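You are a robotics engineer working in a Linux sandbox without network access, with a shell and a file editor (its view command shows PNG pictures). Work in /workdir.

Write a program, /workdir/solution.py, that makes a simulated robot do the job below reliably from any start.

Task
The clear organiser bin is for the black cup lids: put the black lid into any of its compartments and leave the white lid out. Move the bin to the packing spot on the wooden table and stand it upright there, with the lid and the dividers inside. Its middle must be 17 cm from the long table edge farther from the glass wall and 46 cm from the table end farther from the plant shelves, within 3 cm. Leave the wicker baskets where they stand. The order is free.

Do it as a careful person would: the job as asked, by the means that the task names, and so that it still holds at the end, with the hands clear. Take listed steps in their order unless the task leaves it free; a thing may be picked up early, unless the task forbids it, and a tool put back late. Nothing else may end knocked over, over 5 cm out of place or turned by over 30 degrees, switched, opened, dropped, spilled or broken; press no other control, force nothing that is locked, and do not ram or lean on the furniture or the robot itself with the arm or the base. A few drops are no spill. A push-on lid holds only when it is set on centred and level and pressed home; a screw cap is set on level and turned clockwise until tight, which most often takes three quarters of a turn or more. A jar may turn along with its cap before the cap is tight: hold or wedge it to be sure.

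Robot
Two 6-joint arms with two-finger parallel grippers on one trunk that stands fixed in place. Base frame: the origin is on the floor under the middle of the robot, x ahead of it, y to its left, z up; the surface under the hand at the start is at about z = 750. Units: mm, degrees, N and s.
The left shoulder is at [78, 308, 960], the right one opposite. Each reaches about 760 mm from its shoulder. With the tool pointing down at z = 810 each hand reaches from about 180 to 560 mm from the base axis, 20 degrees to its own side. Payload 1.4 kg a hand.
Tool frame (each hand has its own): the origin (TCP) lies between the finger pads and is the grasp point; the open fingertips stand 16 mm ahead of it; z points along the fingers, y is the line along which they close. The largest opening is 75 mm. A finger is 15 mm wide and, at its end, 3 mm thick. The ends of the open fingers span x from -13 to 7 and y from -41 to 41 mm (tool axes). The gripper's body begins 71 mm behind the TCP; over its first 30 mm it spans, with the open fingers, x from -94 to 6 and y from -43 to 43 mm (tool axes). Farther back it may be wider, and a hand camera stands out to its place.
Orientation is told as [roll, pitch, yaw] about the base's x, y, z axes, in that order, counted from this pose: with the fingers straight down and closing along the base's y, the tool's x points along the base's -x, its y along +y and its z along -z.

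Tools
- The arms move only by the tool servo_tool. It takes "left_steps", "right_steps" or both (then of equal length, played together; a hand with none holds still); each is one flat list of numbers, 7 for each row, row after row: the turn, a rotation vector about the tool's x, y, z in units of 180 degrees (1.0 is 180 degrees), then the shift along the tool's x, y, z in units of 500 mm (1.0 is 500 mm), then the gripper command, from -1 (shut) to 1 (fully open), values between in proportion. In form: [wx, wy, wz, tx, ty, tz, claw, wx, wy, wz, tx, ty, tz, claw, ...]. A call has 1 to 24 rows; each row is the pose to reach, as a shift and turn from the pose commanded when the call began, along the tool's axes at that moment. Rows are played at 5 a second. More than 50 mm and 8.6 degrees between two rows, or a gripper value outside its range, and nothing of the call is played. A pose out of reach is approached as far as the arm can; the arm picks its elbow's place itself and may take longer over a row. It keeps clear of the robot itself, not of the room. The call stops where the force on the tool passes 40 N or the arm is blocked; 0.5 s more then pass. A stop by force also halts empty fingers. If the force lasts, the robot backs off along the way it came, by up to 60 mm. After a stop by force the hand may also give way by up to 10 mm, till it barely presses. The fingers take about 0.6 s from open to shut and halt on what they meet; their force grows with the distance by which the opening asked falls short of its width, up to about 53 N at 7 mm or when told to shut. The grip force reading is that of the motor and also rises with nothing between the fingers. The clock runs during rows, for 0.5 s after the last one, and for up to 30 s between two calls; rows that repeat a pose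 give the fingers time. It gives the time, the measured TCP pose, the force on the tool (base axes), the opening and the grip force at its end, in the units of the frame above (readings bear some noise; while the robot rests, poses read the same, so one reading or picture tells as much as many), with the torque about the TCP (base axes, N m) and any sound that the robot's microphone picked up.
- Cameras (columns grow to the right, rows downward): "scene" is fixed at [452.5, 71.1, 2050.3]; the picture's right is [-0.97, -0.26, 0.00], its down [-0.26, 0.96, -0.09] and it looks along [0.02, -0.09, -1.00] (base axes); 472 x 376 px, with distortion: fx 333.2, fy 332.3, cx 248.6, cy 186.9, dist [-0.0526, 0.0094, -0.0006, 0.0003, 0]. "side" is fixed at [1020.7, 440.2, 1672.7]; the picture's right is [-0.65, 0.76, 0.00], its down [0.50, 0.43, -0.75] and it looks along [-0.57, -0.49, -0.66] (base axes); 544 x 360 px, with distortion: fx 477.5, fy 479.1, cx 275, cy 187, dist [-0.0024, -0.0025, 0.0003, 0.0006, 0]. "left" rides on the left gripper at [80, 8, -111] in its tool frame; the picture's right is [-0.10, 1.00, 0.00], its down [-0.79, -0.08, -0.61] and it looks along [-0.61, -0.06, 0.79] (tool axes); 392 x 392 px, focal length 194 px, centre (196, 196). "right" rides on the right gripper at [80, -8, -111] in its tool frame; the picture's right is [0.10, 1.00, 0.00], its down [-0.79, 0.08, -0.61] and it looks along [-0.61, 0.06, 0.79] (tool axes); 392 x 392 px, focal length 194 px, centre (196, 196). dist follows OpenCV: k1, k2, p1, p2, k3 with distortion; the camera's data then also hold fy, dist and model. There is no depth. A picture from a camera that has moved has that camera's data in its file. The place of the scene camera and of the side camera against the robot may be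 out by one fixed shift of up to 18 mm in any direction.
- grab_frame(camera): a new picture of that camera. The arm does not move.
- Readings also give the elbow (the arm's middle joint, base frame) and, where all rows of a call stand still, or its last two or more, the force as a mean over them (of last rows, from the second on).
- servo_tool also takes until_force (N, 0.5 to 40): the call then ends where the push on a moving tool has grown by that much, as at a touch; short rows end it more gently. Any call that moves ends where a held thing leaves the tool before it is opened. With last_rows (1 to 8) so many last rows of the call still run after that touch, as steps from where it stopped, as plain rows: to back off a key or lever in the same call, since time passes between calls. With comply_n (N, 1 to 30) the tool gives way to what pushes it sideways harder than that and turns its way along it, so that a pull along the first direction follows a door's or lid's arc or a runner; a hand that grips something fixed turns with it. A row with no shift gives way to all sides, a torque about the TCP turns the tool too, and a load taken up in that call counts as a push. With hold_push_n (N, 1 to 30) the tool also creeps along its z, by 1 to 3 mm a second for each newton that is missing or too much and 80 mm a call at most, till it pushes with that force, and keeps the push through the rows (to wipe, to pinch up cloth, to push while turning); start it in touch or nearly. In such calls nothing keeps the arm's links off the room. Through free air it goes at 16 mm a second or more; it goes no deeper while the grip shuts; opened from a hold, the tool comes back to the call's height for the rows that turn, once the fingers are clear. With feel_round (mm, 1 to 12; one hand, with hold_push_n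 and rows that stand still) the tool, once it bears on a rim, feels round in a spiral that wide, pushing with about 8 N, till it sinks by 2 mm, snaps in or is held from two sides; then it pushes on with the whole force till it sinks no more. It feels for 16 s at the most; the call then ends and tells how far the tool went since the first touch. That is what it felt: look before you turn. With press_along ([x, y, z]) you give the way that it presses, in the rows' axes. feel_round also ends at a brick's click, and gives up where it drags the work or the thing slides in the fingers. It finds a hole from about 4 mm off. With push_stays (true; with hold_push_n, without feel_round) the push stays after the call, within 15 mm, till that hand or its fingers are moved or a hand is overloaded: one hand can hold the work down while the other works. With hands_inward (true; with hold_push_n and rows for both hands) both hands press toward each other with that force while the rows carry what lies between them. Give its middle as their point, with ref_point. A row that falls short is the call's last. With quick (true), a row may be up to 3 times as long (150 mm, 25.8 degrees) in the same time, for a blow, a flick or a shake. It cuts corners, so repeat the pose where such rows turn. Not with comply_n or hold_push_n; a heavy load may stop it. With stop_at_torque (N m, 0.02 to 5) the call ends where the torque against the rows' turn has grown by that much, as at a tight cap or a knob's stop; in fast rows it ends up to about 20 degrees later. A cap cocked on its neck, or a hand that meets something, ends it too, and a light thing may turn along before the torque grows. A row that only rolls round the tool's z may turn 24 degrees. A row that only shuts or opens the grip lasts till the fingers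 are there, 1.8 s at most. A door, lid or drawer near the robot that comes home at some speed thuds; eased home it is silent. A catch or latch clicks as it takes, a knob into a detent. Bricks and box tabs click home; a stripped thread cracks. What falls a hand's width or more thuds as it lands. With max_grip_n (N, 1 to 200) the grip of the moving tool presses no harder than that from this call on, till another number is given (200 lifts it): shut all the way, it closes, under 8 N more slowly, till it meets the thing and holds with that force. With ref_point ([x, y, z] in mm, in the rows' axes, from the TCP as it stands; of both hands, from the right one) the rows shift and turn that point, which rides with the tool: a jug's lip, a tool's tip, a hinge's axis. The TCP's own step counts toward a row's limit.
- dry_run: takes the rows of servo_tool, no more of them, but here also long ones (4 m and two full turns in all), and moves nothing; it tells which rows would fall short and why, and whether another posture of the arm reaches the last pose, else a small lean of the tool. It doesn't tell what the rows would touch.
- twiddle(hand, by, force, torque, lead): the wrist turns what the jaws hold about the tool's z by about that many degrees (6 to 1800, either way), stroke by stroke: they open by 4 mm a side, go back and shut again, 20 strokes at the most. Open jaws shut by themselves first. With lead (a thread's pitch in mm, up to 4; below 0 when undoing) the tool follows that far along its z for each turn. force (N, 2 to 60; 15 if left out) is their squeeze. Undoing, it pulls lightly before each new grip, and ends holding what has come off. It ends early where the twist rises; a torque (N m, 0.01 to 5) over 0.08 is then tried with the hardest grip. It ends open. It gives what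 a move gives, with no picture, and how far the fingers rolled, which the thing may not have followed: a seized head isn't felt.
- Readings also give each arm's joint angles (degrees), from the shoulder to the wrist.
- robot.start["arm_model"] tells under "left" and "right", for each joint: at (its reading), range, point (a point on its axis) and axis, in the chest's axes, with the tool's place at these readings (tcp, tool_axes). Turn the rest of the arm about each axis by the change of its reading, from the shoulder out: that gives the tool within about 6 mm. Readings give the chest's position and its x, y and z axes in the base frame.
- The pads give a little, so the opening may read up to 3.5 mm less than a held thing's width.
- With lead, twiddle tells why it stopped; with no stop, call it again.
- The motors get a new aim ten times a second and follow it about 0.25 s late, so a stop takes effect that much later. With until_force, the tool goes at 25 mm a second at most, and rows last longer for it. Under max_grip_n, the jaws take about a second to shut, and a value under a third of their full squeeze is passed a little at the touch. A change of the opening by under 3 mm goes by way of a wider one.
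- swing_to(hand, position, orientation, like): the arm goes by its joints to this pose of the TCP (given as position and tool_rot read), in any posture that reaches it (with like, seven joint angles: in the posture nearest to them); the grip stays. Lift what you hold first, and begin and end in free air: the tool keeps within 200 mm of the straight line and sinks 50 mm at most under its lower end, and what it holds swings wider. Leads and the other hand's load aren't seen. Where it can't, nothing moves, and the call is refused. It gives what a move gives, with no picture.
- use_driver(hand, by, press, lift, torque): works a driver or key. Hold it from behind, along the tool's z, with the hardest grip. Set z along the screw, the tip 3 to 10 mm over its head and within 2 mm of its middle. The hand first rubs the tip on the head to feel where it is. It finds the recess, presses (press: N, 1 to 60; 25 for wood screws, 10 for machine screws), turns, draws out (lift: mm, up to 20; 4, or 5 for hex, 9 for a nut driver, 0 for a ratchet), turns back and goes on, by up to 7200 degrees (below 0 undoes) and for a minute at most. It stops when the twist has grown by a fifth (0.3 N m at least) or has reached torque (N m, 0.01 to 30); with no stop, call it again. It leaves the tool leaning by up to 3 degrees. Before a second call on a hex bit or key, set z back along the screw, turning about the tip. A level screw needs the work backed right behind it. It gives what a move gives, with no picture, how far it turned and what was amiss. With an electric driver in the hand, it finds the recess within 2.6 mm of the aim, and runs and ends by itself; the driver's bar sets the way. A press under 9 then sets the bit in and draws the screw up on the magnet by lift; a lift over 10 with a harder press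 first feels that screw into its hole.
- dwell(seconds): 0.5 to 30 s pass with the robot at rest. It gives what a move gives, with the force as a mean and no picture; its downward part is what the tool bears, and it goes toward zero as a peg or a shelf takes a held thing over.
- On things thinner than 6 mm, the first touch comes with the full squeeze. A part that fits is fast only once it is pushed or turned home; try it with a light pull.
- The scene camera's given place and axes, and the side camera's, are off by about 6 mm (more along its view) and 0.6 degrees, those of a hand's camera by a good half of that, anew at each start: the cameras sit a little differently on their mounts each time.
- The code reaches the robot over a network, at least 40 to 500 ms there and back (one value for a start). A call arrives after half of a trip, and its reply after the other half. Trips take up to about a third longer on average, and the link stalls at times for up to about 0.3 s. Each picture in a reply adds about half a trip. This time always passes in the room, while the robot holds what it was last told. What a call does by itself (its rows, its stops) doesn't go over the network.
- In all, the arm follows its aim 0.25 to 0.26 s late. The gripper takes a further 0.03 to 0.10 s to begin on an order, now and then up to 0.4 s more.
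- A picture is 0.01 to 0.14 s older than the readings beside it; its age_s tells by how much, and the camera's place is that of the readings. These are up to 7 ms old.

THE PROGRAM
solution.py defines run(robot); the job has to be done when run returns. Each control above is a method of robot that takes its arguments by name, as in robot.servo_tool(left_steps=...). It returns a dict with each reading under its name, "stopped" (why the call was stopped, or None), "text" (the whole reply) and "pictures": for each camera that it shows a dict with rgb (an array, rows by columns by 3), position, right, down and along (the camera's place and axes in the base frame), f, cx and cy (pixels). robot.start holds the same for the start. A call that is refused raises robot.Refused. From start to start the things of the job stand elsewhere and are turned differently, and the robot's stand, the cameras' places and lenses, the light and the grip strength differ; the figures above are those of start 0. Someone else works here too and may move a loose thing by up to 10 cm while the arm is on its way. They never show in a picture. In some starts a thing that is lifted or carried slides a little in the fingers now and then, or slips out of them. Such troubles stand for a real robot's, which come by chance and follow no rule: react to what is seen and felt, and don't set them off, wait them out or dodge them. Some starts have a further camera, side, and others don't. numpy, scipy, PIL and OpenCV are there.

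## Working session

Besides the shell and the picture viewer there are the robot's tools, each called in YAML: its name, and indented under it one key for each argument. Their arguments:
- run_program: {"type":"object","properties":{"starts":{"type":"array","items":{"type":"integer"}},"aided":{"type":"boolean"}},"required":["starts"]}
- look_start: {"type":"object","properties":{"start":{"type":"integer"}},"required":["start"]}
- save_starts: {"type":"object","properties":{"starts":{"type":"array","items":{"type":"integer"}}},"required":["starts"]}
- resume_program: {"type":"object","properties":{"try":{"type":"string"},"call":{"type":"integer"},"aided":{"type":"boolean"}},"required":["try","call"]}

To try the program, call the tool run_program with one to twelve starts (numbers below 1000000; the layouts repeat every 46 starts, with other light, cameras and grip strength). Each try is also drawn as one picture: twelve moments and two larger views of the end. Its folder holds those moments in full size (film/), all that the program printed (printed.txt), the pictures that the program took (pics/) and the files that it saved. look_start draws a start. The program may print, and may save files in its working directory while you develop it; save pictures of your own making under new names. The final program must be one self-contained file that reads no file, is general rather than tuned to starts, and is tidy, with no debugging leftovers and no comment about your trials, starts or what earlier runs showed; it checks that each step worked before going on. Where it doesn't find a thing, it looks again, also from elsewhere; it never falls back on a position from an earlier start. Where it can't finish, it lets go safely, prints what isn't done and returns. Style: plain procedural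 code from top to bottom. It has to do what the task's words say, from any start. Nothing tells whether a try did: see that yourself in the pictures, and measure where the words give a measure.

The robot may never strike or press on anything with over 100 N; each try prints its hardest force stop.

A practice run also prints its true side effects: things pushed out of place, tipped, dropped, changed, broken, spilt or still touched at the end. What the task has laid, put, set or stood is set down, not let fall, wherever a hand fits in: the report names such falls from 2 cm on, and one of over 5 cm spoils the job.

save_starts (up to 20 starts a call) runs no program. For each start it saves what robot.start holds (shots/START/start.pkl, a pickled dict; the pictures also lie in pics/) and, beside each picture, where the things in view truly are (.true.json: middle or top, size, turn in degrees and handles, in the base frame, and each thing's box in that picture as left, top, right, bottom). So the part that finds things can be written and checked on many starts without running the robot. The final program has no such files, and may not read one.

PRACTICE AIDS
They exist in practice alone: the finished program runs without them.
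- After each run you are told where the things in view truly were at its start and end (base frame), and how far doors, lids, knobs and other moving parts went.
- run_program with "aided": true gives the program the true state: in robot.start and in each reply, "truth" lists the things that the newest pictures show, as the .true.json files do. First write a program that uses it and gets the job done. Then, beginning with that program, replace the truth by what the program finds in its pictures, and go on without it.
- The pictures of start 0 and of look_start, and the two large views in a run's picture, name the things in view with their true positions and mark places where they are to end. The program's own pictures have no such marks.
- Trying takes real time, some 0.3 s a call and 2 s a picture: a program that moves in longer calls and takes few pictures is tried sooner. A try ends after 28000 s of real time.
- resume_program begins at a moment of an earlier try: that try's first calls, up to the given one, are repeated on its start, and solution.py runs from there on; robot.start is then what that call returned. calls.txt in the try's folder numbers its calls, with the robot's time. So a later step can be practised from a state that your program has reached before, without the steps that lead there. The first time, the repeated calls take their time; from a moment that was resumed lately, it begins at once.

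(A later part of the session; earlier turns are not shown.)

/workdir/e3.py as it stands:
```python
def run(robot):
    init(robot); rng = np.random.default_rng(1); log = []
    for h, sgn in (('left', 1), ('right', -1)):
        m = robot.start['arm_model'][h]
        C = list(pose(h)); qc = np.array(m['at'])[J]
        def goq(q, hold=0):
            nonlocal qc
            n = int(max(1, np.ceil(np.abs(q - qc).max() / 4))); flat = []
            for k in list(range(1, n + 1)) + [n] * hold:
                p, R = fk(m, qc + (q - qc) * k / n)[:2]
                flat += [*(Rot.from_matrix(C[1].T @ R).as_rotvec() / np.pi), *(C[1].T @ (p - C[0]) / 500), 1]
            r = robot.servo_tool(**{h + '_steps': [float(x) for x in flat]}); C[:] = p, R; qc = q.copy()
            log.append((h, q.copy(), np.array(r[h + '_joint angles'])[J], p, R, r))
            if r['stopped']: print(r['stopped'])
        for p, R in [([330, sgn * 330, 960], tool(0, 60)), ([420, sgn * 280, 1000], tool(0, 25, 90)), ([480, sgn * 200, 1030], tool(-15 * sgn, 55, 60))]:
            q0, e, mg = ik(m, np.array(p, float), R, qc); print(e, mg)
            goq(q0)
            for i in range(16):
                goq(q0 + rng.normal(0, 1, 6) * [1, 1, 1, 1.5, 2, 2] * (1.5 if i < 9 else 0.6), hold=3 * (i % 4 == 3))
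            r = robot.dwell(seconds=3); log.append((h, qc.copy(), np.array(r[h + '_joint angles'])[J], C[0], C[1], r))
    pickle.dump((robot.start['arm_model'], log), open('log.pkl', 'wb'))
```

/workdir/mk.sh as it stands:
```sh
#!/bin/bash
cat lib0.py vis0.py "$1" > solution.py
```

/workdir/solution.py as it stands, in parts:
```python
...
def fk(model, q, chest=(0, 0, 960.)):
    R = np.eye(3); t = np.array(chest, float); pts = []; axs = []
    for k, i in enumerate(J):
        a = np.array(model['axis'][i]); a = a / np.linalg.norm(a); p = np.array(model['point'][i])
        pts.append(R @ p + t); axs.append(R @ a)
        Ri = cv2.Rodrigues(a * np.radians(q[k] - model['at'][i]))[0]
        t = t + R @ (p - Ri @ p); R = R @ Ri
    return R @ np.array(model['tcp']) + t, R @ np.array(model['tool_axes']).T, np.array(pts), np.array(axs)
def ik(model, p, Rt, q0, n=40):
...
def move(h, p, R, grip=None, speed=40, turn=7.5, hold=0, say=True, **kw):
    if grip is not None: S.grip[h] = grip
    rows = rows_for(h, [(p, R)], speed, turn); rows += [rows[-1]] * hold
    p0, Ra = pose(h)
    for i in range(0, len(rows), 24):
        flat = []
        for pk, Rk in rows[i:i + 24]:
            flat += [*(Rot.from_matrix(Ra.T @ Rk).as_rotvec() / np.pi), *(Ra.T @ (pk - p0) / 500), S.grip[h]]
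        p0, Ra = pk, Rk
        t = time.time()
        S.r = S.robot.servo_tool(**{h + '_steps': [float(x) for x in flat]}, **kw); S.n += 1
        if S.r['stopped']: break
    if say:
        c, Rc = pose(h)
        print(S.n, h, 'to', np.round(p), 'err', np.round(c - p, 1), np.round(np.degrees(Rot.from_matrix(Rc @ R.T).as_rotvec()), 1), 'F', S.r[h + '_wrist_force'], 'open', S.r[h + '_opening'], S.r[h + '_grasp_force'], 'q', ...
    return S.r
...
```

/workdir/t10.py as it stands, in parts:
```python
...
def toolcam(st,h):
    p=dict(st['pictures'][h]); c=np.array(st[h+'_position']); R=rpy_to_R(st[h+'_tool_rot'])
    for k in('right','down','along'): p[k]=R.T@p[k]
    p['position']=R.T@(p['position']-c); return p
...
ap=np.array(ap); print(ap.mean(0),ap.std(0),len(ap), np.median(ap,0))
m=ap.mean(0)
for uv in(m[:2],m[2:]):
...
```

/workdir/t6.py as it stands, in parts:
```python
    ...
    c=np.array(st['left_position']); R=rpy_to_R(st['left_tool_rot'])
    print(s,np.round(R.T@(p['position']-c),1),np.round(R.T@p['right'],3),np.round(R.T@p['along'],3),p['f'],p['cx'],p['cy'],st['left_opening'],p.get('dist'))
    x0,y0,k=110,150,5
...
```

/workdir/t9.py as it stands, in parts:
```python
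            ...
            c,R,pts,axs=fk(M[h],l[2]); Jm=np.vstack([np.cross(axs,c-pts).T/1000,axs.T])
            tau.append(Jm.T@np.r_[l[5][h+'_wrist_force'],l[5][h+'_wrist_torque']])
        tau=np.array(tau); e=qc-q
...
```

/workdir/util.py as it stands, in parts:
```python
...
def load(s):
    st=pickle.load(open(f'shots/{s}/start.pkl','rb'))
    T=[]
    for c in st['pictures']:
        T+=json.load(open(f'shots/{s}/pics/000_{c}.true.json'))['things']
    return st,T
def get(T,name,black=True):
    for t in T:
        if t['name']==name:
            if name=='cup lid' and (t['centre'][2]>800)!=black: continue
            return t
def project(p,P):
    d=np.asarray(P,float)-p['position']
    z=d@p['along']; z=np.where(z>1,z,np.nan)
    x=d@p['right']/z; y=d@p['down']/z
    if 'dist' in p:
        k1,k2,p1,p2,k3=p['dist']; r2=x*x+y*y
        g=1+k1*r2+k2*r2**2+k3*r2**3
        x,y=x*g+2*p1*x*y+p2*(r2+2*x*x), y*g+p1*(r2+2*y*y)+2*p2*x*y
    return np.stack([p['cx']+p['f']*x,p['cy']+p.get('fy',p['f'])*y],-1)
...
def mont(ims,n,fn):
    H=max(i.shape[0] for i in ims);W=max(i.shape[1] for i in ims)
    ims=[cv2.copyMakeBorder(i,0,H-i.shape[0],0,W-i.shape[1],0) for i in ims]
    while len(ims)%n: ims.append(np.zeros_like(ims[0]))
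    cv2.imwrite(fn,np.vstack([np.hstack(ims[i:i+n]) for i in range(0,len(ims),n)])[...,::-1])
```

```bash
cd /workdir; sed -i 's/^m=ap.mean(0)/m=np.nanmean(ap,0)/' t10.py; python3 t10.py 2>/dev/null
```

```text
[143.07142857 174.41428571          nan 165.01428571] [2.53304689 2.90193461        nan 3.54861284] 35 [143.  174.5   nan 165.5]
[  6.08777434 -39.62566673  16.        ]
[ 6.45481024 40.01169001 16.        ]
[140.  173.5 248.  163.5]
[ 2.65948262 -1.04452539 -2.65697305] [-0.01410949 -0.15728095  0.01361846  0.15180887]
166 [245.5  251.25]
169 [245. 254.]
172 [244.75 256.5 ]
175 [  6.  -42.5  16. ] [  7.  -37.5  13.7] [-2.1 37.5 16.5] [ 6.  43.7  2.4]
178 [  3.75   4.25 135.25 144.   244.75 261.75]
181 [  6.75   7.   133.   145.   245.   264.25]
184 [  6.  -44.5   4.4] [ -1.  -37.5  13.6] [-7.3 37.5 12.2] [ 6.  45.9 -8.5]
187 [  6.  -44.9   0.8] [ -3.2 -37.5  12.7] [-9.1 37.5 10.7] [  6.   47.  -11.9]
190 [ 14.75  15.5  126.5  146.5  246.25 274.5 ]
193 [  6.  -46.2  -5.9] [ -6.5 -37.5   9.5] [-12.   37.5   7.1] [  6.   49.8 -18.3]
196 [  6.  -46.8  -9.1] [ -8.  -37.5   7.7] [-13.7  37.5   5.7] [  6.   51.  -21.3]
199 [  6.  -47.8 -12.1] [ -9.5 -37.5   5.9] [-14.9  37.5   3.6] [  6.   52.2 -24.2]
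200 [  6.  -48.2 -13.1] [-10.3 -37.5   5.7] [-15.1  37.5   2.6] [  6.   52.7 -25.1]
208 [ 32.    32.5  108.75 146.75 248.5  299.  ]
216 [ 39.75  40.25 100.25 146.75 249.5  309.75]
224 [ 47.    47.5   91.75 146.5  173.25 244.5  251.5  320.5 ]
232 [ 83.   178.25 179.25 224.   232.25 329.75]
240 [  0.25  74.25 185.75 187.5  204.75 206.   222.25 227.75 238.75 252.75 336.25]
248 [ 65.25 169.5  171.5  200.   209.25 220.   222.   240.75 243.5  244.25 246.25 248.5  249.75 342.  ]
```

```bash
cd /workdir; cat > lib0.py <<'E'
import time, pickle
import cv2
import numpy as np
from scipy.spatial.transform import Rotation as Rot
np.set_printoptions(linewidth=200, suppress=True)
R0 = np.diag([-1.0, 1.0, -1.0]); UP = np.array([0, 0, 1.])
def rpy_to_R(rpy): return Rot.from_euler('xyz', rpy, degrees=True).as_matrix() @ R0
def turn(v): return cv2.Rodrigues(np.radians(np.array(v, float)))[0]
def rotvec(R): return np.degrees(Rot.from_matrix(R).as_rotvec())
def Rz(a): return turn([0, 0, a])
def Ry(a): return turn([0, a, 0])
def tool(az, pitch, roll=0): return Rz(az) @ Ry(pitch - 90) @ R0 @ Rz(roll)
J = [0, 1, 3, 4, 5, 6]
LAG = np.array([0.2, 0.38, 0.37, 0.3, 0.25, 0.22])
def fk(model, q, chest=(0, 0, 960.)):
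    R = np.eye(3); t = np.array(chest, float); pts = []; axs = []
    for k, i in enumerate(J):
        a = np.array(model['axis'][i]); a = a / np.linalg.norm(a); p = np.array(model['point'][i])
        pts.append(R @ p + t); axs.append(R @ a)
        Ri = cv2.Rodrigues(a * np.radians(q[k] - model['at'][i]))[0]
        t = t + R @ (p - Ri @ p); R = R @ Ri
    return R @ np.array(model['tcp']) + t, R @ np.array(model['tool_axes']).T, np.array(pts), np.array(axs)
def ik(model, p, Rt, q0, n=40):
    q = np.array(q0, float); rg = np.array(model['range'])[J]
    for _ in range(n):
        c, R, pts, axs = fk(model, q)
        e = np.r_[p - c, 200 * Rot.from_matrix(Rt @ R.T).as_rotvec()]
        if np.linalg.norm(e) < 0.05: break
        Jm = np.vstack([np.cross(axs, c - pts).T, 200 * axs.T])
        d = np.degrees(np.linalg.solve(Jm.T @ Jm + 100 * np.eye(6), Jm.T @ e))
        d *= min(1, 20 / np.abs(d).max())
        q = np.clip(q + d, rg[:, 0], rg[:, 1])
    margin = np.minimum(q - rg[:, 0], rg[:, 1] - q).min()
    return q, np.linalg.norm(e), margin
class S: pass
def init(robot):
    S.robot = robot; S.r = robot.start; S.grip = {'left': 1.0, 'right': 1.0}; S.n = 0; S.M = robot.start.get('arm_model')
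    S.cmd = {h: pose(h) for h in S.grip}; S.shift = {h: np.zeros(3) for h in S.grip}
def pose(h): return np.array(S.r[h + '_position']), rpy_to_R(S.r[h + '_tool_rot'])
def joints(h): return np.array(S.r[h + '_joint angles'])[J]
def play(h, rows, **kw):
    for i in range(0, len(rows), 24):
        p0, Ra = S.cmd[h]; flat = []
        for pk, Rk in rows[i:i + 24]:
            flat += [*(rotvec(Ra.T @ Rk) / 180), *(Ra.T @ (pk - p0) / 500), S.grip[h]]
        S.r = S.robot.servo_tool(**{h + '_steps': [float(x) for x in flat]}, **kw); S.n += 1
        S.cmd[h] = pk, Rk
        if S.r['stopped']: S.cmd[h] = pose(h); break
def line(a, b, speed, deg):
    rv = rotvec(a[1].T @ b[1])
    n = int(max(1, np.ceil(np.linalg.norm(b[0] - a[0]) / speed), np.ceil(np.linalg.norm(rv) / deg)))
    return [(a[0] + (b[0] - a[0]) * k / n, a[1] @ turn(rv * k / n)) for k in range(1, n + 1)]
def report(h, p, R):
    c, Rc = pose(h)
    print(S.n, h, 'to', np.round(p), 'err', np.round(c - p, 1), np.round(rotvec(Rc @ R.T), 1), 'F', S.r[h + '_wrist_force'], 'open', S.r[h + '_opening'], S.r[h + '_grasp_force'], 'q', np.round(joints(h)), S.r['stopped'])
def lead(h, p, R):
    m = S.M[h]; q = ik(m, *pose(h), joints(h))[0]; qt = ik(m, p, R, q)[0]
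    a = fk(m, qt); b = fk(m, qt + LAG * np.clip((qt - q) / 0.2, -1, 1))
    return p + b[0] - a[0], b[1] @ a[1].T @ R
def move(h, p, R, grip=None, speed=40, deg=7.5, hold=0, say=True, **kw):
    p = np.array(p, float)
    if grip is not None: S.grip[h] = grip
    rows = line(S.cmd[h], lead(h, p, R), speed, deg); rows += [rows[-1]] * hold
    play(h, rows, **kw)
    if say: report(h, p, R)
def exact(h, p, R, tol=1.5, **kw):
    move(h, p, R, **kw)
    for i in range(3):
        c, Rc = pose(h)
        if np.linalg.norm(c - p) < tol: break
        play(h, [(S.cmd[h][0] + (p - c), S.cmd[h][1])]); report(h, p, R)
def grip(h, w, hold=3, **kw):
    S.grip[h] = w / 37.5 - 1; play(h, [S.cmd[h]] * hold, **kw); report(h, *S.cmd[h])
def grab(cam, name=None):
    r = S.robot.grab_frame(camera=cam); S.n += 1; S.last = r
    p = r['pictures'][cam]
    pickle.dump((r, S.r), open('g%03d_%s.pkl' % (S.n, cam), 'wb'))
    if cam in S.shift: p = dict(p, position=p['position'] + pose(cam)[1] @ S.shift[cam])
    return p
def truth(name, r=None):
    return [t for t in (r or S.last).get('truth', []) if t['name'] == name]
E
cat > vis0.py <<'E'
def project(p, P):
    d = np.asarray(P, float) - p['position']
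    z = d @ p['along']; z = np.where(z > 1, z, np.nan)
    x = d @ p['right'] / z; y = d @ p['down'] / z
    if 'dist' in p:
        k1, k2, p1, p2, k3 = p['dist']; r2 = x * x + y * y
        g = 1 + k1 * r2 + k2 * r2 ** 2 + k3 * r2 ** 3
        x, y = x * g + 2 * p1 * x * y + p2 * (r2 + 2 * x * x), y * g + p1 * (r2 + 2 * y * y) + 2 * p2 * x * y
    return np.stack([p['cx'] + p['f'] * x, p['cy'] + p.get('fy', p['f']) * y], -1)
def sample(img, uv):
    uv = np.nan_to_num(uv, nan=-99).astype(np.float32); sh = uv.shape[:-1]
    uv = uv.reshape(-1, sh[-1], 2)
    return cv2.remap(img, uv[..., 0], uv[..., 1], cv2.INTER_LINEAR, borderMode=cv2.BORDER_CONSTANT, borderValue=np.nan).reshape(sh)
def normals(t):
    return np.stack([t[..., 1], -t[..., 0]], -1) / np.linalg.norm(t, axis=-1, keepdims=True)
def step_response(img): return lambda uv, n: sample(img, uv + n) - sample(img, uv - n)
def fit_outline(outline, response, x0, sigma, reaches, least, start=None):
    x0 = np.array(x0, float); x = x0.copy() if start is None else np.array(start, float); prior = 1 / np.square(sigma)
    for reach in reaches:
        uv, n = outline(x)
        s = np.arange(-reach, reach + .01, .25)
        g = response(uv[:, None] + s[:, None] * n[:, None], n[:, None])
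        seen = np.isfinite(g[:, len(s) // 2]); g = np.nan_to_num(g) * (1 - 0.3 * (s / reach) ** 2)
        ok = seen & (g.max(1) > least)
        off = s[g.argmax(1)]
        Jm = np.nan_to_num(np.array([np.sum((outline(x + .01 * e)[0] - uv) * n, 1) / .01 for e in np.eye(len(x))]).T)
        d = np.zeros(len(x))
        for k in range(6):
            r = off - Jm @ d
            w = ok / (1 + (r / max(.5, reach / (1 + k))) ** 2) ** 2 / 1.5
            H = Jm.T @ (w[:, None] * Jm) + np.diag(prior)
            d = np.linalg.solve(H, Jm.T @ (w * off) + prior * (x0 - x))
        x = x + d
    good = ok & (np.abs(off - Jm @ d) < 1)
    S.dbg = uv, (uv + off[:, None] * n)[ok]
    return x, good, seen
def resample(poly, step):
    poly = np.array(poly, float); P, T = [], []
    for a, b in zip(poly[:-1], poly[1:]):
        n = max(1, round(np.linalg.norm(b - a) / step))
        for k in range(n): P.append(a + (b - a) * (k + .5) / n); T.append((b - a) / np.linalg.norm(b - a))
    return np.array(P), np.array(T)
FINGERS = [[(6, -48.2, -13.1), (6, -44.5, 4.4), (6, -42, 16.3), (6, -38.2, 16.3), (-1, -37.5, 13.6), (-3.2, -37.5, 12.7), (-10.3, -37.5, 5.7)],
           [(-15.1, 37.5, 2.6), (-7.3, 37.5, 12.2), (-2.1, 37.5, 16.5), (6, 38.2, 16.3), (6, 41.3, 16.3), (6, 43.7, 2.4), (6, 45.9, -8.5), (6, 52.7, -25.1)]]
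def fit_fingers(p, c, R, side):
    P, T = [np.vstack(a) * [1, side, 1] for a in zip(*[resample(f, 1.5) for f in FINGERS])]
    def outline(x):
        uv = project(p, c + (P - x) @ R.T)
        return uv, side * normals(project(p, c + (P - x + T) @ R.T) - uv)
    img = cv2.GaussianBlur(p['rgb'][..., 0].astype(np.float32), (0, 0), .7)
    return fit_outline(outline, step_response(img), [0, 0, 0], [5, 5, 6], (12, 8, 4, 2, 2), 10)
PROFILE = [(46.7, 0), (45, 8), (38.5, 18.5)]
GRIP_POLY = np.array([[50, 275], [110, 215], [143, 168], [156, 185], [160, 260], [240, 260], [238, 165], [250, 160], [280, 195], [360, 275], [320, 392], [90, 392]])
def hand_mask(p, c, R, w):
    mask = np.zeros(p['rgb'].shape[:2], np.uint8)
    for s in (-1, 1):
        Q = np.array([(x, s * (w / 2 + y), z) for x, y, z in [(7, 0, 17), (7, 5, 17), (-5, 0, 17), (7, 28, -62), (7, 0, -62), (-45, 0, -50), (-15, 0, 4)]])
        cv2.fillConvexPoly(mask, cv2.convexHull(np.int32(project(p, c + Q @ R.T))), 1)
    Q = np.array([(x, y, z) for x in (5, -60) for y in (-50, 50) for z in (-62, -85)])
    cv2.fillConvexPoly(mask, cv2.convexHull(np.int32(project(p, c + Q @ R.T))), 1)
    return cv2.dilate(mask, np.ones((5, 5))) > 0
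def lid_outline(p):
    a = np.linspace(0, 2 * np.pi, 72, endpoint=False)
    P = np.array([np.c_[r * np.cos(a), r * np.sin(a), z + 0 * a] for r, z in PROFILE])
    def outline(x):
        uv = project(p, x[:3] + P @ turn([x[3], x[4], 0]).T)
        n = normals(np.roll(uv[1], -1, 0) - np.roll(uv[1], 1, 0))
        n *= np.sign(np.sum(n * (uv[1] - uv[1].mean(0))))
        return uv[np.sum(uv * n, -1).argmax(0), np.arange(len(a))], n
    return outline
def fit_lid(p, x0, mask, sig=(30, 30, 12, 4, 4)):
    img = cv2.GaussianBlur(p['rgb'][..., 0].astype(np.float32), (0, 0), 0.7)
    img = np.minimum(img, np.percentile(img, 75)); img[mask] = np.nan
    outline = lid_outline(p); resp = step_response(img)
    uv, n = outline(np.array(x0, float))
    D = np.stack(np.meshgrid(*[np.arange(-40, 41, 2.)] * 2), -1).reshape(-1, 1, 2)
    d = D[np.nansum(np.clip(resp(uv + D, 2 * n), -40, 40), 1).argmax(), 0]
    x1 = np.array(x0, float); x1[:3] += (d[0] * p['right'] + d[1] * p['down']) * ((x1[:3] - p['position']) @ p['along']) / p['f']
    return fit_outline(outline, resp, x0, sig, (10, 8, 6, 4, 3, 3, 2), 12, x1)
E
cat > t11.py <<'E'
from util import *; from lib0 import *
exec(open('vis0.py').read())
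X={'left':[],'right':[]}; ims=[]
for s in [s for s in range(40) if s!=38]:
    st,T=load(s); o=[]
    for h,side in(('left',1),('right',-1)):
        p=st['pictures'][h]; c=np.array(st[h+'_position']); R=rpy_to_R(st[h+'_tool_rot'])
        x,good,seen=fit_fingers(p,c,R,side); o+=[x.round(1),good.mean().round(2)]
        if good.mean()>.7: X[h].append(x)
        if s<4:
            im=p['rgb'].copy(); m=hand_mask(dict(p,position=p['position']+R@x),c,R,75); im[m]=im[m]//2+np.uint8([0,0,100])
            ims.append(im)
    if s<12: print(s,*o)
for h in X: print(len(X[h]),np.mean(X[h],0),np.std(X[h],0))
mont(ims,4,'v/a.png')
d='runs/004_start0/'
for n in 'bcde':
    r=pickle.load(open(d+n+'.pkl','rb')); p=r['pictures']['left']
    m=np.zeros((392,392),np.uint8);cv2.fillPoly(m,[GRIP_POLY],1)
    x,g,sn=fit_lid(p,[510,280,853,0,0],m>0); print(x.round(1),g.sum(),sn.sum())
E
python3 t11.py
```

```text
0 [ 3.6  0.2 -3.2] 0.96 [ 2.5 -3.5 -4.6] 0.95
1 [3.4 2.5 0.6] 0.75 [ 1.4 -0.1  3.9] 0.73
2 [2.3 0.2 1.6] 0.96 [-0.6  2.3  2.4] 0.94
3 [-2.6  1.1  2.8] 0.98 [ 3.8  1.6 -2.5] 0.94
4 [-1.9  3.1  2.8] 0.94 [ 0.9  2.8 -0.9] 0.94
5 [ 3.1 -0.7 -1.6] 0.94 [-0.9  0.2 -0.3] 0.95
6 [-4.6  2.2 11.8] 0.44 [ 2.9 -1.2  0.9] 0.7
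7 [ 4.   0.2 -2.8] 0.9 [-3.6 -2.4  2.4] 0.94
8 [-3.6  2.4  3.6] 0.95 [ 7.4 -2.4 -1.4] 0.93
9 [-7.1 -0.8  2.8] 0.96 [6.3 3.5 0.1] 0.67
10 [ 5.5  1.8 -2.2] 0.95 [1.8 2.5 1.7] 0.96
11 [-1.1  0.1  2. ] 0.95 [ 4.8 -0.9 -1.8] 0.92
38 [ 0.50425555 -0.16190164  0.70987425] [2.99008111 1.84916932 2.83080946]
38 [1.33504241 0.99347735 1.16854278] [3.06682824 2.37257466 3.07109779]
[522.2 266.4 848.1  -0.4   1. ] 55 56
[527.4 266.3 851.8  -0.9  -0.2] 57 72
[524.7 262.2 849.5   0.5   1.3] 44 61
[519.8 270.3 853.9   1.    2.2] 40 61
```

View /workdir/v/a.png

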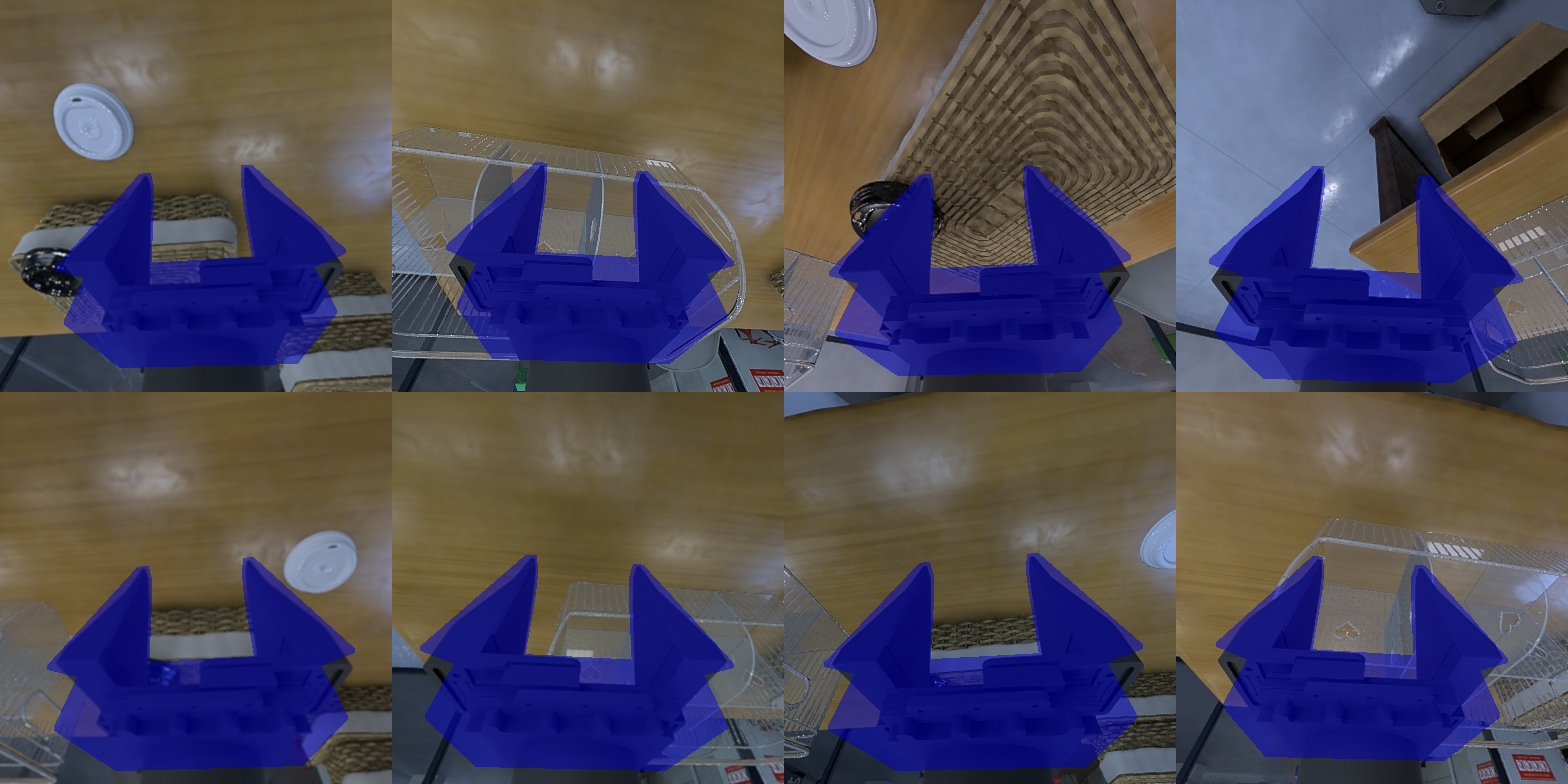

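```bash
cd /workdir; cat > e4.py <<'E'
def black():
    ts = [t for t in truth('cup lid') if np.linalg.norm(np.array(t['centre']) - S.white) > 3]
    return ts[0] if ts else None
def look(x0):
    p = grab('left'); x, g, s = fit_lid(p, x0, hand_mask(p, *pose('left'), S.r['left_opening']))
    t = black(); print('   lid', x.round(1), g.sum(), s.sum(), 'true', t and (t['centre'], t['tilt']))
    return x
def run(robot):
    init(robot); S.last = robot.start; h = 'left'
    lids = [np.array(t['centre']) for t in truth('cup lid')]
    S.white = min(lids, key=lambda c: c[2]); c = max(lids, key=lambda c: c[2])
    B = np.array(truth('clear organiser bin')[0]['centre'])
    x, g, s = fit_fingers(robot.start['pictures'][h], *pose(h), 1); S.shift[h] = x; print(x, g.mean())
    pitch, pp = {550: (25, 60), 538: (35, 75), 555: (48, 68)}[int(B[0])]
    print('PITCH', pitch, pp)
    p, R = pose('right'); move('right', [300, -400, 1000], tool(-15, 80))
    L = np.array([c[0], c[1], 853, 0, 0.])
    def at(L, r, dz=0, w=22):
        R = turn([L[3], L[4], 0]); T = tool(0, pitch, 90); z = T[:, 2]; n = np.cross(z, [0, 1, 0])
        tip = np.array([-46.7 + r, 0, -max(r, 0) * np.tan(np.radians(pitch)) + dz])
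        return L[:3] + R @ (tip - 16 * z + w / 2 * n + 1 * T[:, 0]), R @ T
    p, R = at(L, -35, 20)
    move(h, pose(h)[0] + [0, 0, 40], pose(h)[1])
    move(h, p + [0, 0, 30], R, grip=0.5)
    move(h, p, R)
    L = look(L)
    exact(h, *at(L, -8, -5), speed=15)
    L = look(L)
    exact(h, *at(L, 13), speed=6)
    look(L); grab('side')
    grip(h, 0, hold=5, max_grip_n=20)
    look(L); grab('side')
    p, R = pose(h)
    move(h, p + [-5, 0, 50], R, speed=10)
    grab(h); grab('side'); print(black())
    T = tool(0, pp, 90); z = T[:, 2]
    foot = np.array([B[0] - 5 - 118 + 94 * np.cos(np.radians(pp)) + 35, B[1] + 120, 754])
    p = foot - 94 * z
    move(h, pose(h)[0] + [0, 0, 80], pose(h)[1])
    move(h, p + [-20, 0, 180], tool(-15, min(pp, 60), 90))
    grab(h); grab('side'); print(black())
    move(h, p + [0, 0, 110], T)
    exact(h, p + [0, 0, 20], T, speed=15)
    grab(h); grab('side'); print(black())
    exact(h, p + [0, 0, 5], T, speed=5)
    grab(h); grab('side'); print(black())
    grip(h, 36, hold=4)
    grab(h); grab('side'); print(black())
    move(h, pose(h)[0] - 30 * z, T, speed=6)
    grab(h); grab('side'); print(black())
    move(h, p + [-40, 0, 150], T)
    grab(h); grab('side'); print(black())
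E
./mk.sh e4.py
```

```text
(no output)
```

run_program:
  starts: [7,13,24]
  aided: true

```text
start 7: the program ran to its end; ended at 39 s after 40 calls; force stops 0; side effects: none; picture: runs/007_start7/film.png
truly, at the start (base frame, mm): cup lid middle [520.0, 220.0, 863.0], turned -90.0 degrees; clear organiser bin middle [550.0, -150.0, 838.0], turned -90.0 degrees; short divider middle [548.0, -210.0, 818.0], turned 0.0 degrees; large basket lid middle [600.0, 300.0, 849.0], turned -90.0 degrees; cup lid middle [330.0, 470.0, 759.0], turned -90.0 degrees; long divider middle [545.0, -150.0, 818.0], turned -90.0 degrees; large lidded basket middle [600.0, 300.0, 797.0], turned -90.0 degrees; short divider middle [548.0, -90.0, 818.0], turned 0.0 degrees
truly, at the end (base frame, mm): cup lid middle [483.0, -37.0, 763.0], turned -88.0 degrees; clear organiser bin middle [550.0, -150.0, 838.0], turned -90.0 degrees; short divider middle [548.0, -90.0, 818.0], turned 0.0 degrees; long divider middle [545.0, -150.0, 818.0], turned -90.0 degrees; short divider middle [548.0, -210.0, 818.0], turned 0.0 degrees; large basket lid middle [603.0, 300.0, 849.0], turned -90.0 degrees; large lidded basket middle [600.0, 300.0, 797.0], turned -90.0 degrees
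.0]}
17 left to [482. 228. 991.] err [-0.4  0.1 -1.6] [ 0.1  0.1 -0. ] F [0.3, 0.9, -2.9] open 18.0 16.7 q [ 22.  -3. 137. -18. 107. -75.] None
18 left to [ 442.  -30. 1015.] err [-0.8  0.7  0.8] [-0.4 -0.6  0. ] F [-3.4, 4.8, -3.8] open 18.0 17.2 q [ 50.  36.  56.  62. 107. -58.] None
{'name': 'cup lid', 'centre': [463.0, -45.0, 986.0], 'size': [94.0, 93.0, 19.0], 'yaw': -108.0, 'tilt': 58, 'foot_top_z': [938.0, 1034.0]}
21 left to [462. -30. 945.] err [-2.1  0.4 -0.9] [ 0.   0.4 -0.3] F [-6.2, 7.3, -2.5] open 18.0 16.5 q [ 50.  47.  53.  60. 112. -45.] None
22 left to [462. -30. 855.] err [-0.5 -0.7  2.8] [-0.4 -0.2 -0.2] F [0.2, -0.2, 1.9] open 18.0 16.3 q [ 50.  49.  69.  41. 112. -45.] None
23 left to [462. -30. 855.] err [-1.2  0.5 -3.2] [ 0.1  0.2 -0.2] F [-2.6, 2.4, -0.2] open 18.0 16.7 q [ 50.  50.  69.  41. 112. -45.] None
24 left to [462. -30. 855.] err [-1.2  0.9 -2.7] [ 0.2  0.3 -0.1] F [-4.2, 6.3, -0.6] open 18.0 17.0 q [ 50.  50.  69.  41. 112. -45.] None
25 left to [462. -30. 855.] err [ 0.7 -1.   1.9] [-0.1  0.  -0.1] F [-4.2, 5.2, -0.1] open 18.0 16.2 q [ 50.  50.  68.  42. 112. -45.] None
{'name': 'cup lid', 'centre': [485.0, -43.0, 826.0], 'size': [94.0, 93.0, 19.0], 'yaw': -94.0, 'tilt': 59, 'foot_top_z': [778.0, 874.0]}
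28 left to [462. -30. 840.] err [-0.7 -0.8  2.4] [-0.1  0.1 -0.2] F [0.1, -0.4, 1.7] open 18.0 16.3 q [ 50.  50.  70.  39. 112. -45.] None
29 left to [462. -30. 840.] err [-0.7 -0.6 -0.2] [-0.1  0.  -0.2] F [0.6, -0.1, 1.0] open 18.0 16.2 q [ 50.  50.  70.  38. 112. -45.] None
{'name': 'cup lid', 'centre': [484.0, -41.0, 809.0], 'size': [94.0, 93.0, 19.0], 'yaw': -94.0, 'tilt': 59, 'foot_top_z': [761.0, 857.0]}
32 left to [462. -28. 833.] err [-0.9 -1.5  3.4] [-0.4 -0.1 -0.3] F [0.0, -0.8, 0.4] open 36.1 0.2 q [ 50.  50.  71.  38. 112. -45.] None
{'name': 'cup lid', 'centre': [481.0, -39.0, 798.0], 'size': [94.0, 93.0, 19.0], 'yaw': -91.0, 'tilt': 56, 'foot_top_z': [754.0, 841.0]}
35 left to [446. -29. 863.] err [-1.   0.7 -6.2] [ 0.3  0.6 -0.1] F [5.1, -5.8, 0.2] open 36.1 0.1 q [ 51.  47.  72.  41. 113. -43.] None
{'name': 'cup lid', 'centre': [483.0, -37.0, 763.0], 'size': [94.0, 93.0, 19.0], 'yaw': -88.0, 'tilt': 0, 'foot_top_z': [754.0, 773.0]}
38 left to [422. -30. 985.] err [-0.8  0.7 -4.3] [ 0.4  0.5 -0.2] F [0.9, 1.6, -0.9] open 36.1 0.2 q [ 53.  41.  54.  66. 113. -41.] None
{'name': 'cup lid', 'centre': [483.0, -37.0, 763.0], 'size': [94.0, 93.0, 19.0], 'yaw': -88.0, 'tilt': 0, 'foot_top_z': [754.0, 773.0]}

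start 13: the program ran to its end; ended at 50 s after 41 calls; force stops 0; side effects: none; picture: runs/007_start13/film.png
truly, at the start (base frame, mm): cup lid middle [620.0, 270.0, 863.0], turned -90.0 degrees; clear organiser bin middle [538.0, -100.0, 838.0], turned -90.0 degrees; short divider middle [536.0, -160.0, 818.0], turned 0.0 degrees; long divider middle [533.0, -100.0, 818.0], turned -90.0 degrees; cup lid middle [434.0, 520.0, 759.0], turned -90.0 degrees; short divider middle [536.0, -40.0, 818.0], turned 0.0 degrees; large basket lid middle [700.0, 350.0, 849.0], turned -90.0 degrees; large lidded basket middle [700.0, 350.0, 797.0], turned -90.0 degrees
truly, at the end (base frame, mm): cup lid middle [484.0, 5.0, 763.0], turned -87.0 degrees; clear organiser bin middle [538.0, -100.0, 838.0], turned -90.0 degrees; short divider middle [536.0, -41.0, 818.0], turned 4.0 degrees; long divider middle [533.0, -102.0, 818.0], turned -90.0 degrees; short divider middle [536.0, -161.0, 818.0], turned 0.0 degrees
862.0, 932.0]}
18 left to [595. 275. 984.] err [ 0.2 -0.3 -3.3] [-0.   0.3  0.1] F [-0.6, 0.4, -3.6] open 18.4 16.2 q [ 10.  21. 102.   5. 100. -85.] None
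19 left to [ 430.   20. 1025.] err [ 1.8 -0.2 -0.7] [ 0.4 -0.2  0.1] F [-4.3, 7.0, -4.1] open 17.5 15.9 q [ 47.  24.  72.  58. 106. -62.] None
{'name': 'cup lid', 'centre': [440.0, -2.0, 995.0], 'size': [94.0, 93.0, 19.0], 'yaw': -103.0, 'tilt': 62, 'foot_top_z': [946.0, 1045.0]}
22 left to [450.  20. 955.] err [1.4 0.2 6.8] [-0.4 -0.3 -0.1] F [-3.6, 3.0, -0.3] open 17.0 16.4 q [ 43.  47.  44.  77. 100. -48.] None
23 left to [450.  20. 865.] err [ 2.6 -1.9  7.4] [-0.7 -0.7  0.1] F [-4.7, 3.5, 0.6] open 17.0 15.8 q [ 43.  46.  66.  56. 100. -48.] None
24 left to [450.  20. 865.] err [-0.2  0.1 -2.5] [-0.5 -0.6  0.1] F [5.1, -6.1, 1.3] open 17.0 15.7 q [ 43.  46.  69.  53. 100. -48.] None
25 left to [450.  20. 865.] err [-0.6  1.8 -4.6] [-0.3 -0.5  0.2] F [4.7, -4.6, 0.1] open 17.0 14.8 q [ 43.  46.  69.  53. 100. -48.] None
26 left to [450.  20. 865.] err [-2.   0.2  1. ] [ 0.  -0.2  0. ] F [-7.3, 7.3, -1.5] open 17.0 15.5 q [ 43.  46.  68.  55. 100. -48.] None
{'name': 'cup lid', 'centre': [452.0, 4.0, 830.0], 'size': [94.0, 93.0, 19.0], 'yaw': -87.0, 'tilt': 78, 'foot_top_z': [778.0, 881.0]}
29 left to [450.  20. 850.] err [ 1.  -0.4  1.9] [-0.3 -0.1 -0.1] F [-3.2, 3.6, 1.4] open 17.0 16.0 q [ 43.  47.  69.  52. 100. -48.] None
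30 left to [450.  20. 850.] err [ 1.1 -0.2 -0.1] [-0.2  0.  -0.1] F [-5.0, 3.7, 1.4] open 17.0 15.8 q [ 43.  48.  69.  52. 100. -48.] None
{'name': 'cup lid', 'centre': [453.0, 2.0, 813.0], 'size': [94.0, 93.0, 19.0], 'yaw': -88.0, 'tilt': 78, 'foot_top_z': [762.0, 864.0]}
33 left to [449.  22. 843.] err [ 2.4 -2.2  6.3] [-0.4 -0.5 -0.1] F [-2.4, 1.4, 1.1] open 36.1 0.1 q [ 43.  48.  69.  52. 100. -48.] None
{'name': 'cup lid', 'centre': [466.0, 2.0, 800.0], 'size': [94.0, 93.0, 19.0], 'yaw': -87.0, 'tilt': 94, 'foot_top_z': [750.0, 850.0]}
36 left to [443.  20. 878.] err [-0.8  1.3 -4.3] [ 0.4  0.7 -0.2] F [0.3, 0.9, -2.2] open 36.1 0.1 q [ 44.  45.  67.  57. 100. -48.] None
{'name': 'cup lid', 'centre': [484.0, 5.0, 763.0], 'size': [94.0, 93.0, 19.0], 'yaw': -87.0, 'tilt': 180, 'foot_top_z': [754.0, 773.0]}
39 left to [410.  20. 995.] err [-2.9  1.  -3.8] [ 0.2  0.9 -0.2] F [-5.1, 5.9, -5.1] open 36.1 0.1 q [ 47.  40.  50.  81. 100. -45.] None
{'name': 'cup lid', 'centre': [484.0, 5.0, 763.0], 'size': [94.0, 93.0, 19.0], 'yaw': -87.0, 'tilt': 180, 'foot_top_z': [754.0, 773.0]}

start 24: the program ran to its end; ended at 48 s after 45 calls; force stops 0; side effects: none; picture: runs/007_start24/film.png
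truly, at the start (base frame, mm): cup lid middle [520.0, 220.0, 863.0], turned -90.0 degrees; clear organiser bin middle [555.0, -153.0, 838.0], turned -90.0 degrees; wooden table top [620.0, 50.0, 750.0], turned -90.0 degrees; short divider middle [553.0, -213.0, 818.0], turned 0.0 degrees; large basket lid middle [600.0, 300.0, 849.0], turned -90.0 degrees; long divider middle [550.0, -153.0, 818.0], turned -90.0 degrees; large lidded basket middle [600.0, 300.0, 797.0], turned -90.0 degrees; cup lid middle [370.0, 532.0, 759.0], turned -90.0 degrees; short divider middle [553.0, -93.0, 818.0], turned 0.0 degrees
truly, at the end (base frame, mm): cup lid middle [589.0, 222.0, 863.0], turned -89.0 degrees; clear organiser bin middle [555.0, -153.0, 838.0], turned -90.0 degrees; wooden table top [620.0, 50.0, 750.0], turned -90.0 degrees; short divider middle [553.0, -93.0, 818.0], turned 0.0 degrees; long divider middle [550.0, -153.0, 818.0], turned -90.0 degrees; short divider middle [553.0, -213.0, 818.0], turned 0.0 degrees; large basket lid middle [615.0, 301.0, 849.0], turned -90.0 degrees; large lidded basket middle [606.0, 302.0, 797.0], turned -89.0 degrees
115.  20. 103. -75.] None
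22 left to [ 447.  -33. 1021.] err [-0.6  2.4  0.4] [0.1 0.5 0.1] F [-7.2, 9.5, -5.4] open 0.0 28.5 q [ 50.  39.  49.  67. 106. -59.] None
{'name': 'cup lid', 'centre': [589.0, 222.0, 863.0], 'size': [94.0, 93.0, 19.0], 'yaw': -89.0, 'tilt': 0, 'foot_top_z': [853.0, 872.0]}
25 left to [467. -33. 951.] err [-4.2  2.6 -4.2] [ 0.1  1.1 -0.4] F [4.3, -5.0, -0.1] open 0.0 28.2 q [ 48.  62.  20.  83. 105. -45.] None
26 left to [467. -33. 861.] err [-2.7 -1.6 -0.6] [-0.1  0.9 -0.2] F [1.9, -3.0, 0.3] open 0.0 28.5 q [ 48.  57.  50.  58. 105. -44.] None
27 left to [467. -33. 861.] err [-1.8 -1.2 -0.4] [-0.1  0.9 -0.2] F [2.0, -2.5, 0.6] open 0.0 28.4 q [ 48.  57.  50.  58. 105. -44.] None
28 left to [467. -33. 861.] err [-0.7  0.  -0.4] [-0.1  0.9 -0. ] F [2.2, -4.1, 1.5] open 0.0 28.6 q [ 47.  57.  50.  58. 105. -45.] None
{'name': 'cup lid', 'centre': [589.0, 222.0, 863.0], 'size': [94.0, 93.0, 19.0], 'yaw': -89.0, 'tilt': 0, 'foot_top_z': [853.0, 872.0]}
31 left to [467. -33. 846.] err [-4.6  0.5 -2.7] [ 0.   1.  -0.2] F [5.6, -3.4, 1.4] open 0.0 28.3 q [ 48.  57.  55.  54. 105. -44.] None
32 left to [467. -33. 846.] err [-0.8 -1.7  3.9] [-0.5  0.6 -0.1] F [-5.9, 6.9, 0.0] open 0.0 28.8 q [ 48.  57.  53.  55. 105. -45.] None
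33 left to [467. -33. 846.] err [ 0.8 -2.4  4.2] [-0.8  0.3 -0.1] F [0.4, -0.5, 2.7] open 0.0 28.5 q [ 47.  57.  53.  54. 105. -45.] None
34 left to [467. -33. 846.] err [-1.7  1.1 -5.1] [-0.2  0.8 -0.1] F [1.3, -2.2, 1.0] open 0.0 29.2 q [ 47.  57.  55.  53. 105. -45.] None
{'name': 'cup lid', 'centre': [589.0, 222.0, 863.0], 'size': [94.0, 93.0, 19.0], 'yaw': -89.0, 'tilt': 0, 'foot_top_z': [853.0, 872.0]}
37 left to [471. -30. 840.] err [-5.  -2.6  1. ] [-0.6  0.8  0. ] F [1.8, -2.6, 1.1] open 35.9 0.0 q [ 47.  57.  55.  53. 105. -45.] None
{'name': 'cup lid', 'centre': [589.0, 222.0, 863.0], 'size': [94.0, 93.0, 19.0], 'yaw': -89.0, 'tilt': 0, 'foot_top_z': [853.0, 872.0]}
40 left to [455. -32. 869.] err [-4.8  1.7 -8.2] [ 0.3  1.6 -0.3] F [8.2, -8.7, -1.4] open 35.9 0.1 q [ 48.  54.  56.  56. 105. -44.] None
{'name': 'cup lid', 'centre': [589.0, 222.0, 863.0], 'size': [94.0, 93.0, 19.0], 'yaw': -89.0, 'tilt': 0, 'foot_top_z': [853.0, 872.0]}
43 left to [427. -33. 991.] err [-1.4  0.9  3.8] [-0.9  0.6 -0.4] F [0.0, 0.7, 1.1] open 35.9 0.1 q [ 51.  56.  22.  88. 106. -41.] None
{'name': 'cup lid', 'centre': [589.0, 222.0, 863.0], 'size': [94.0, 93.0, 19.0], 'yaw': -89.0, 'tilt': 0, 'foot_top_z': [853.0, 872.0]}
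```

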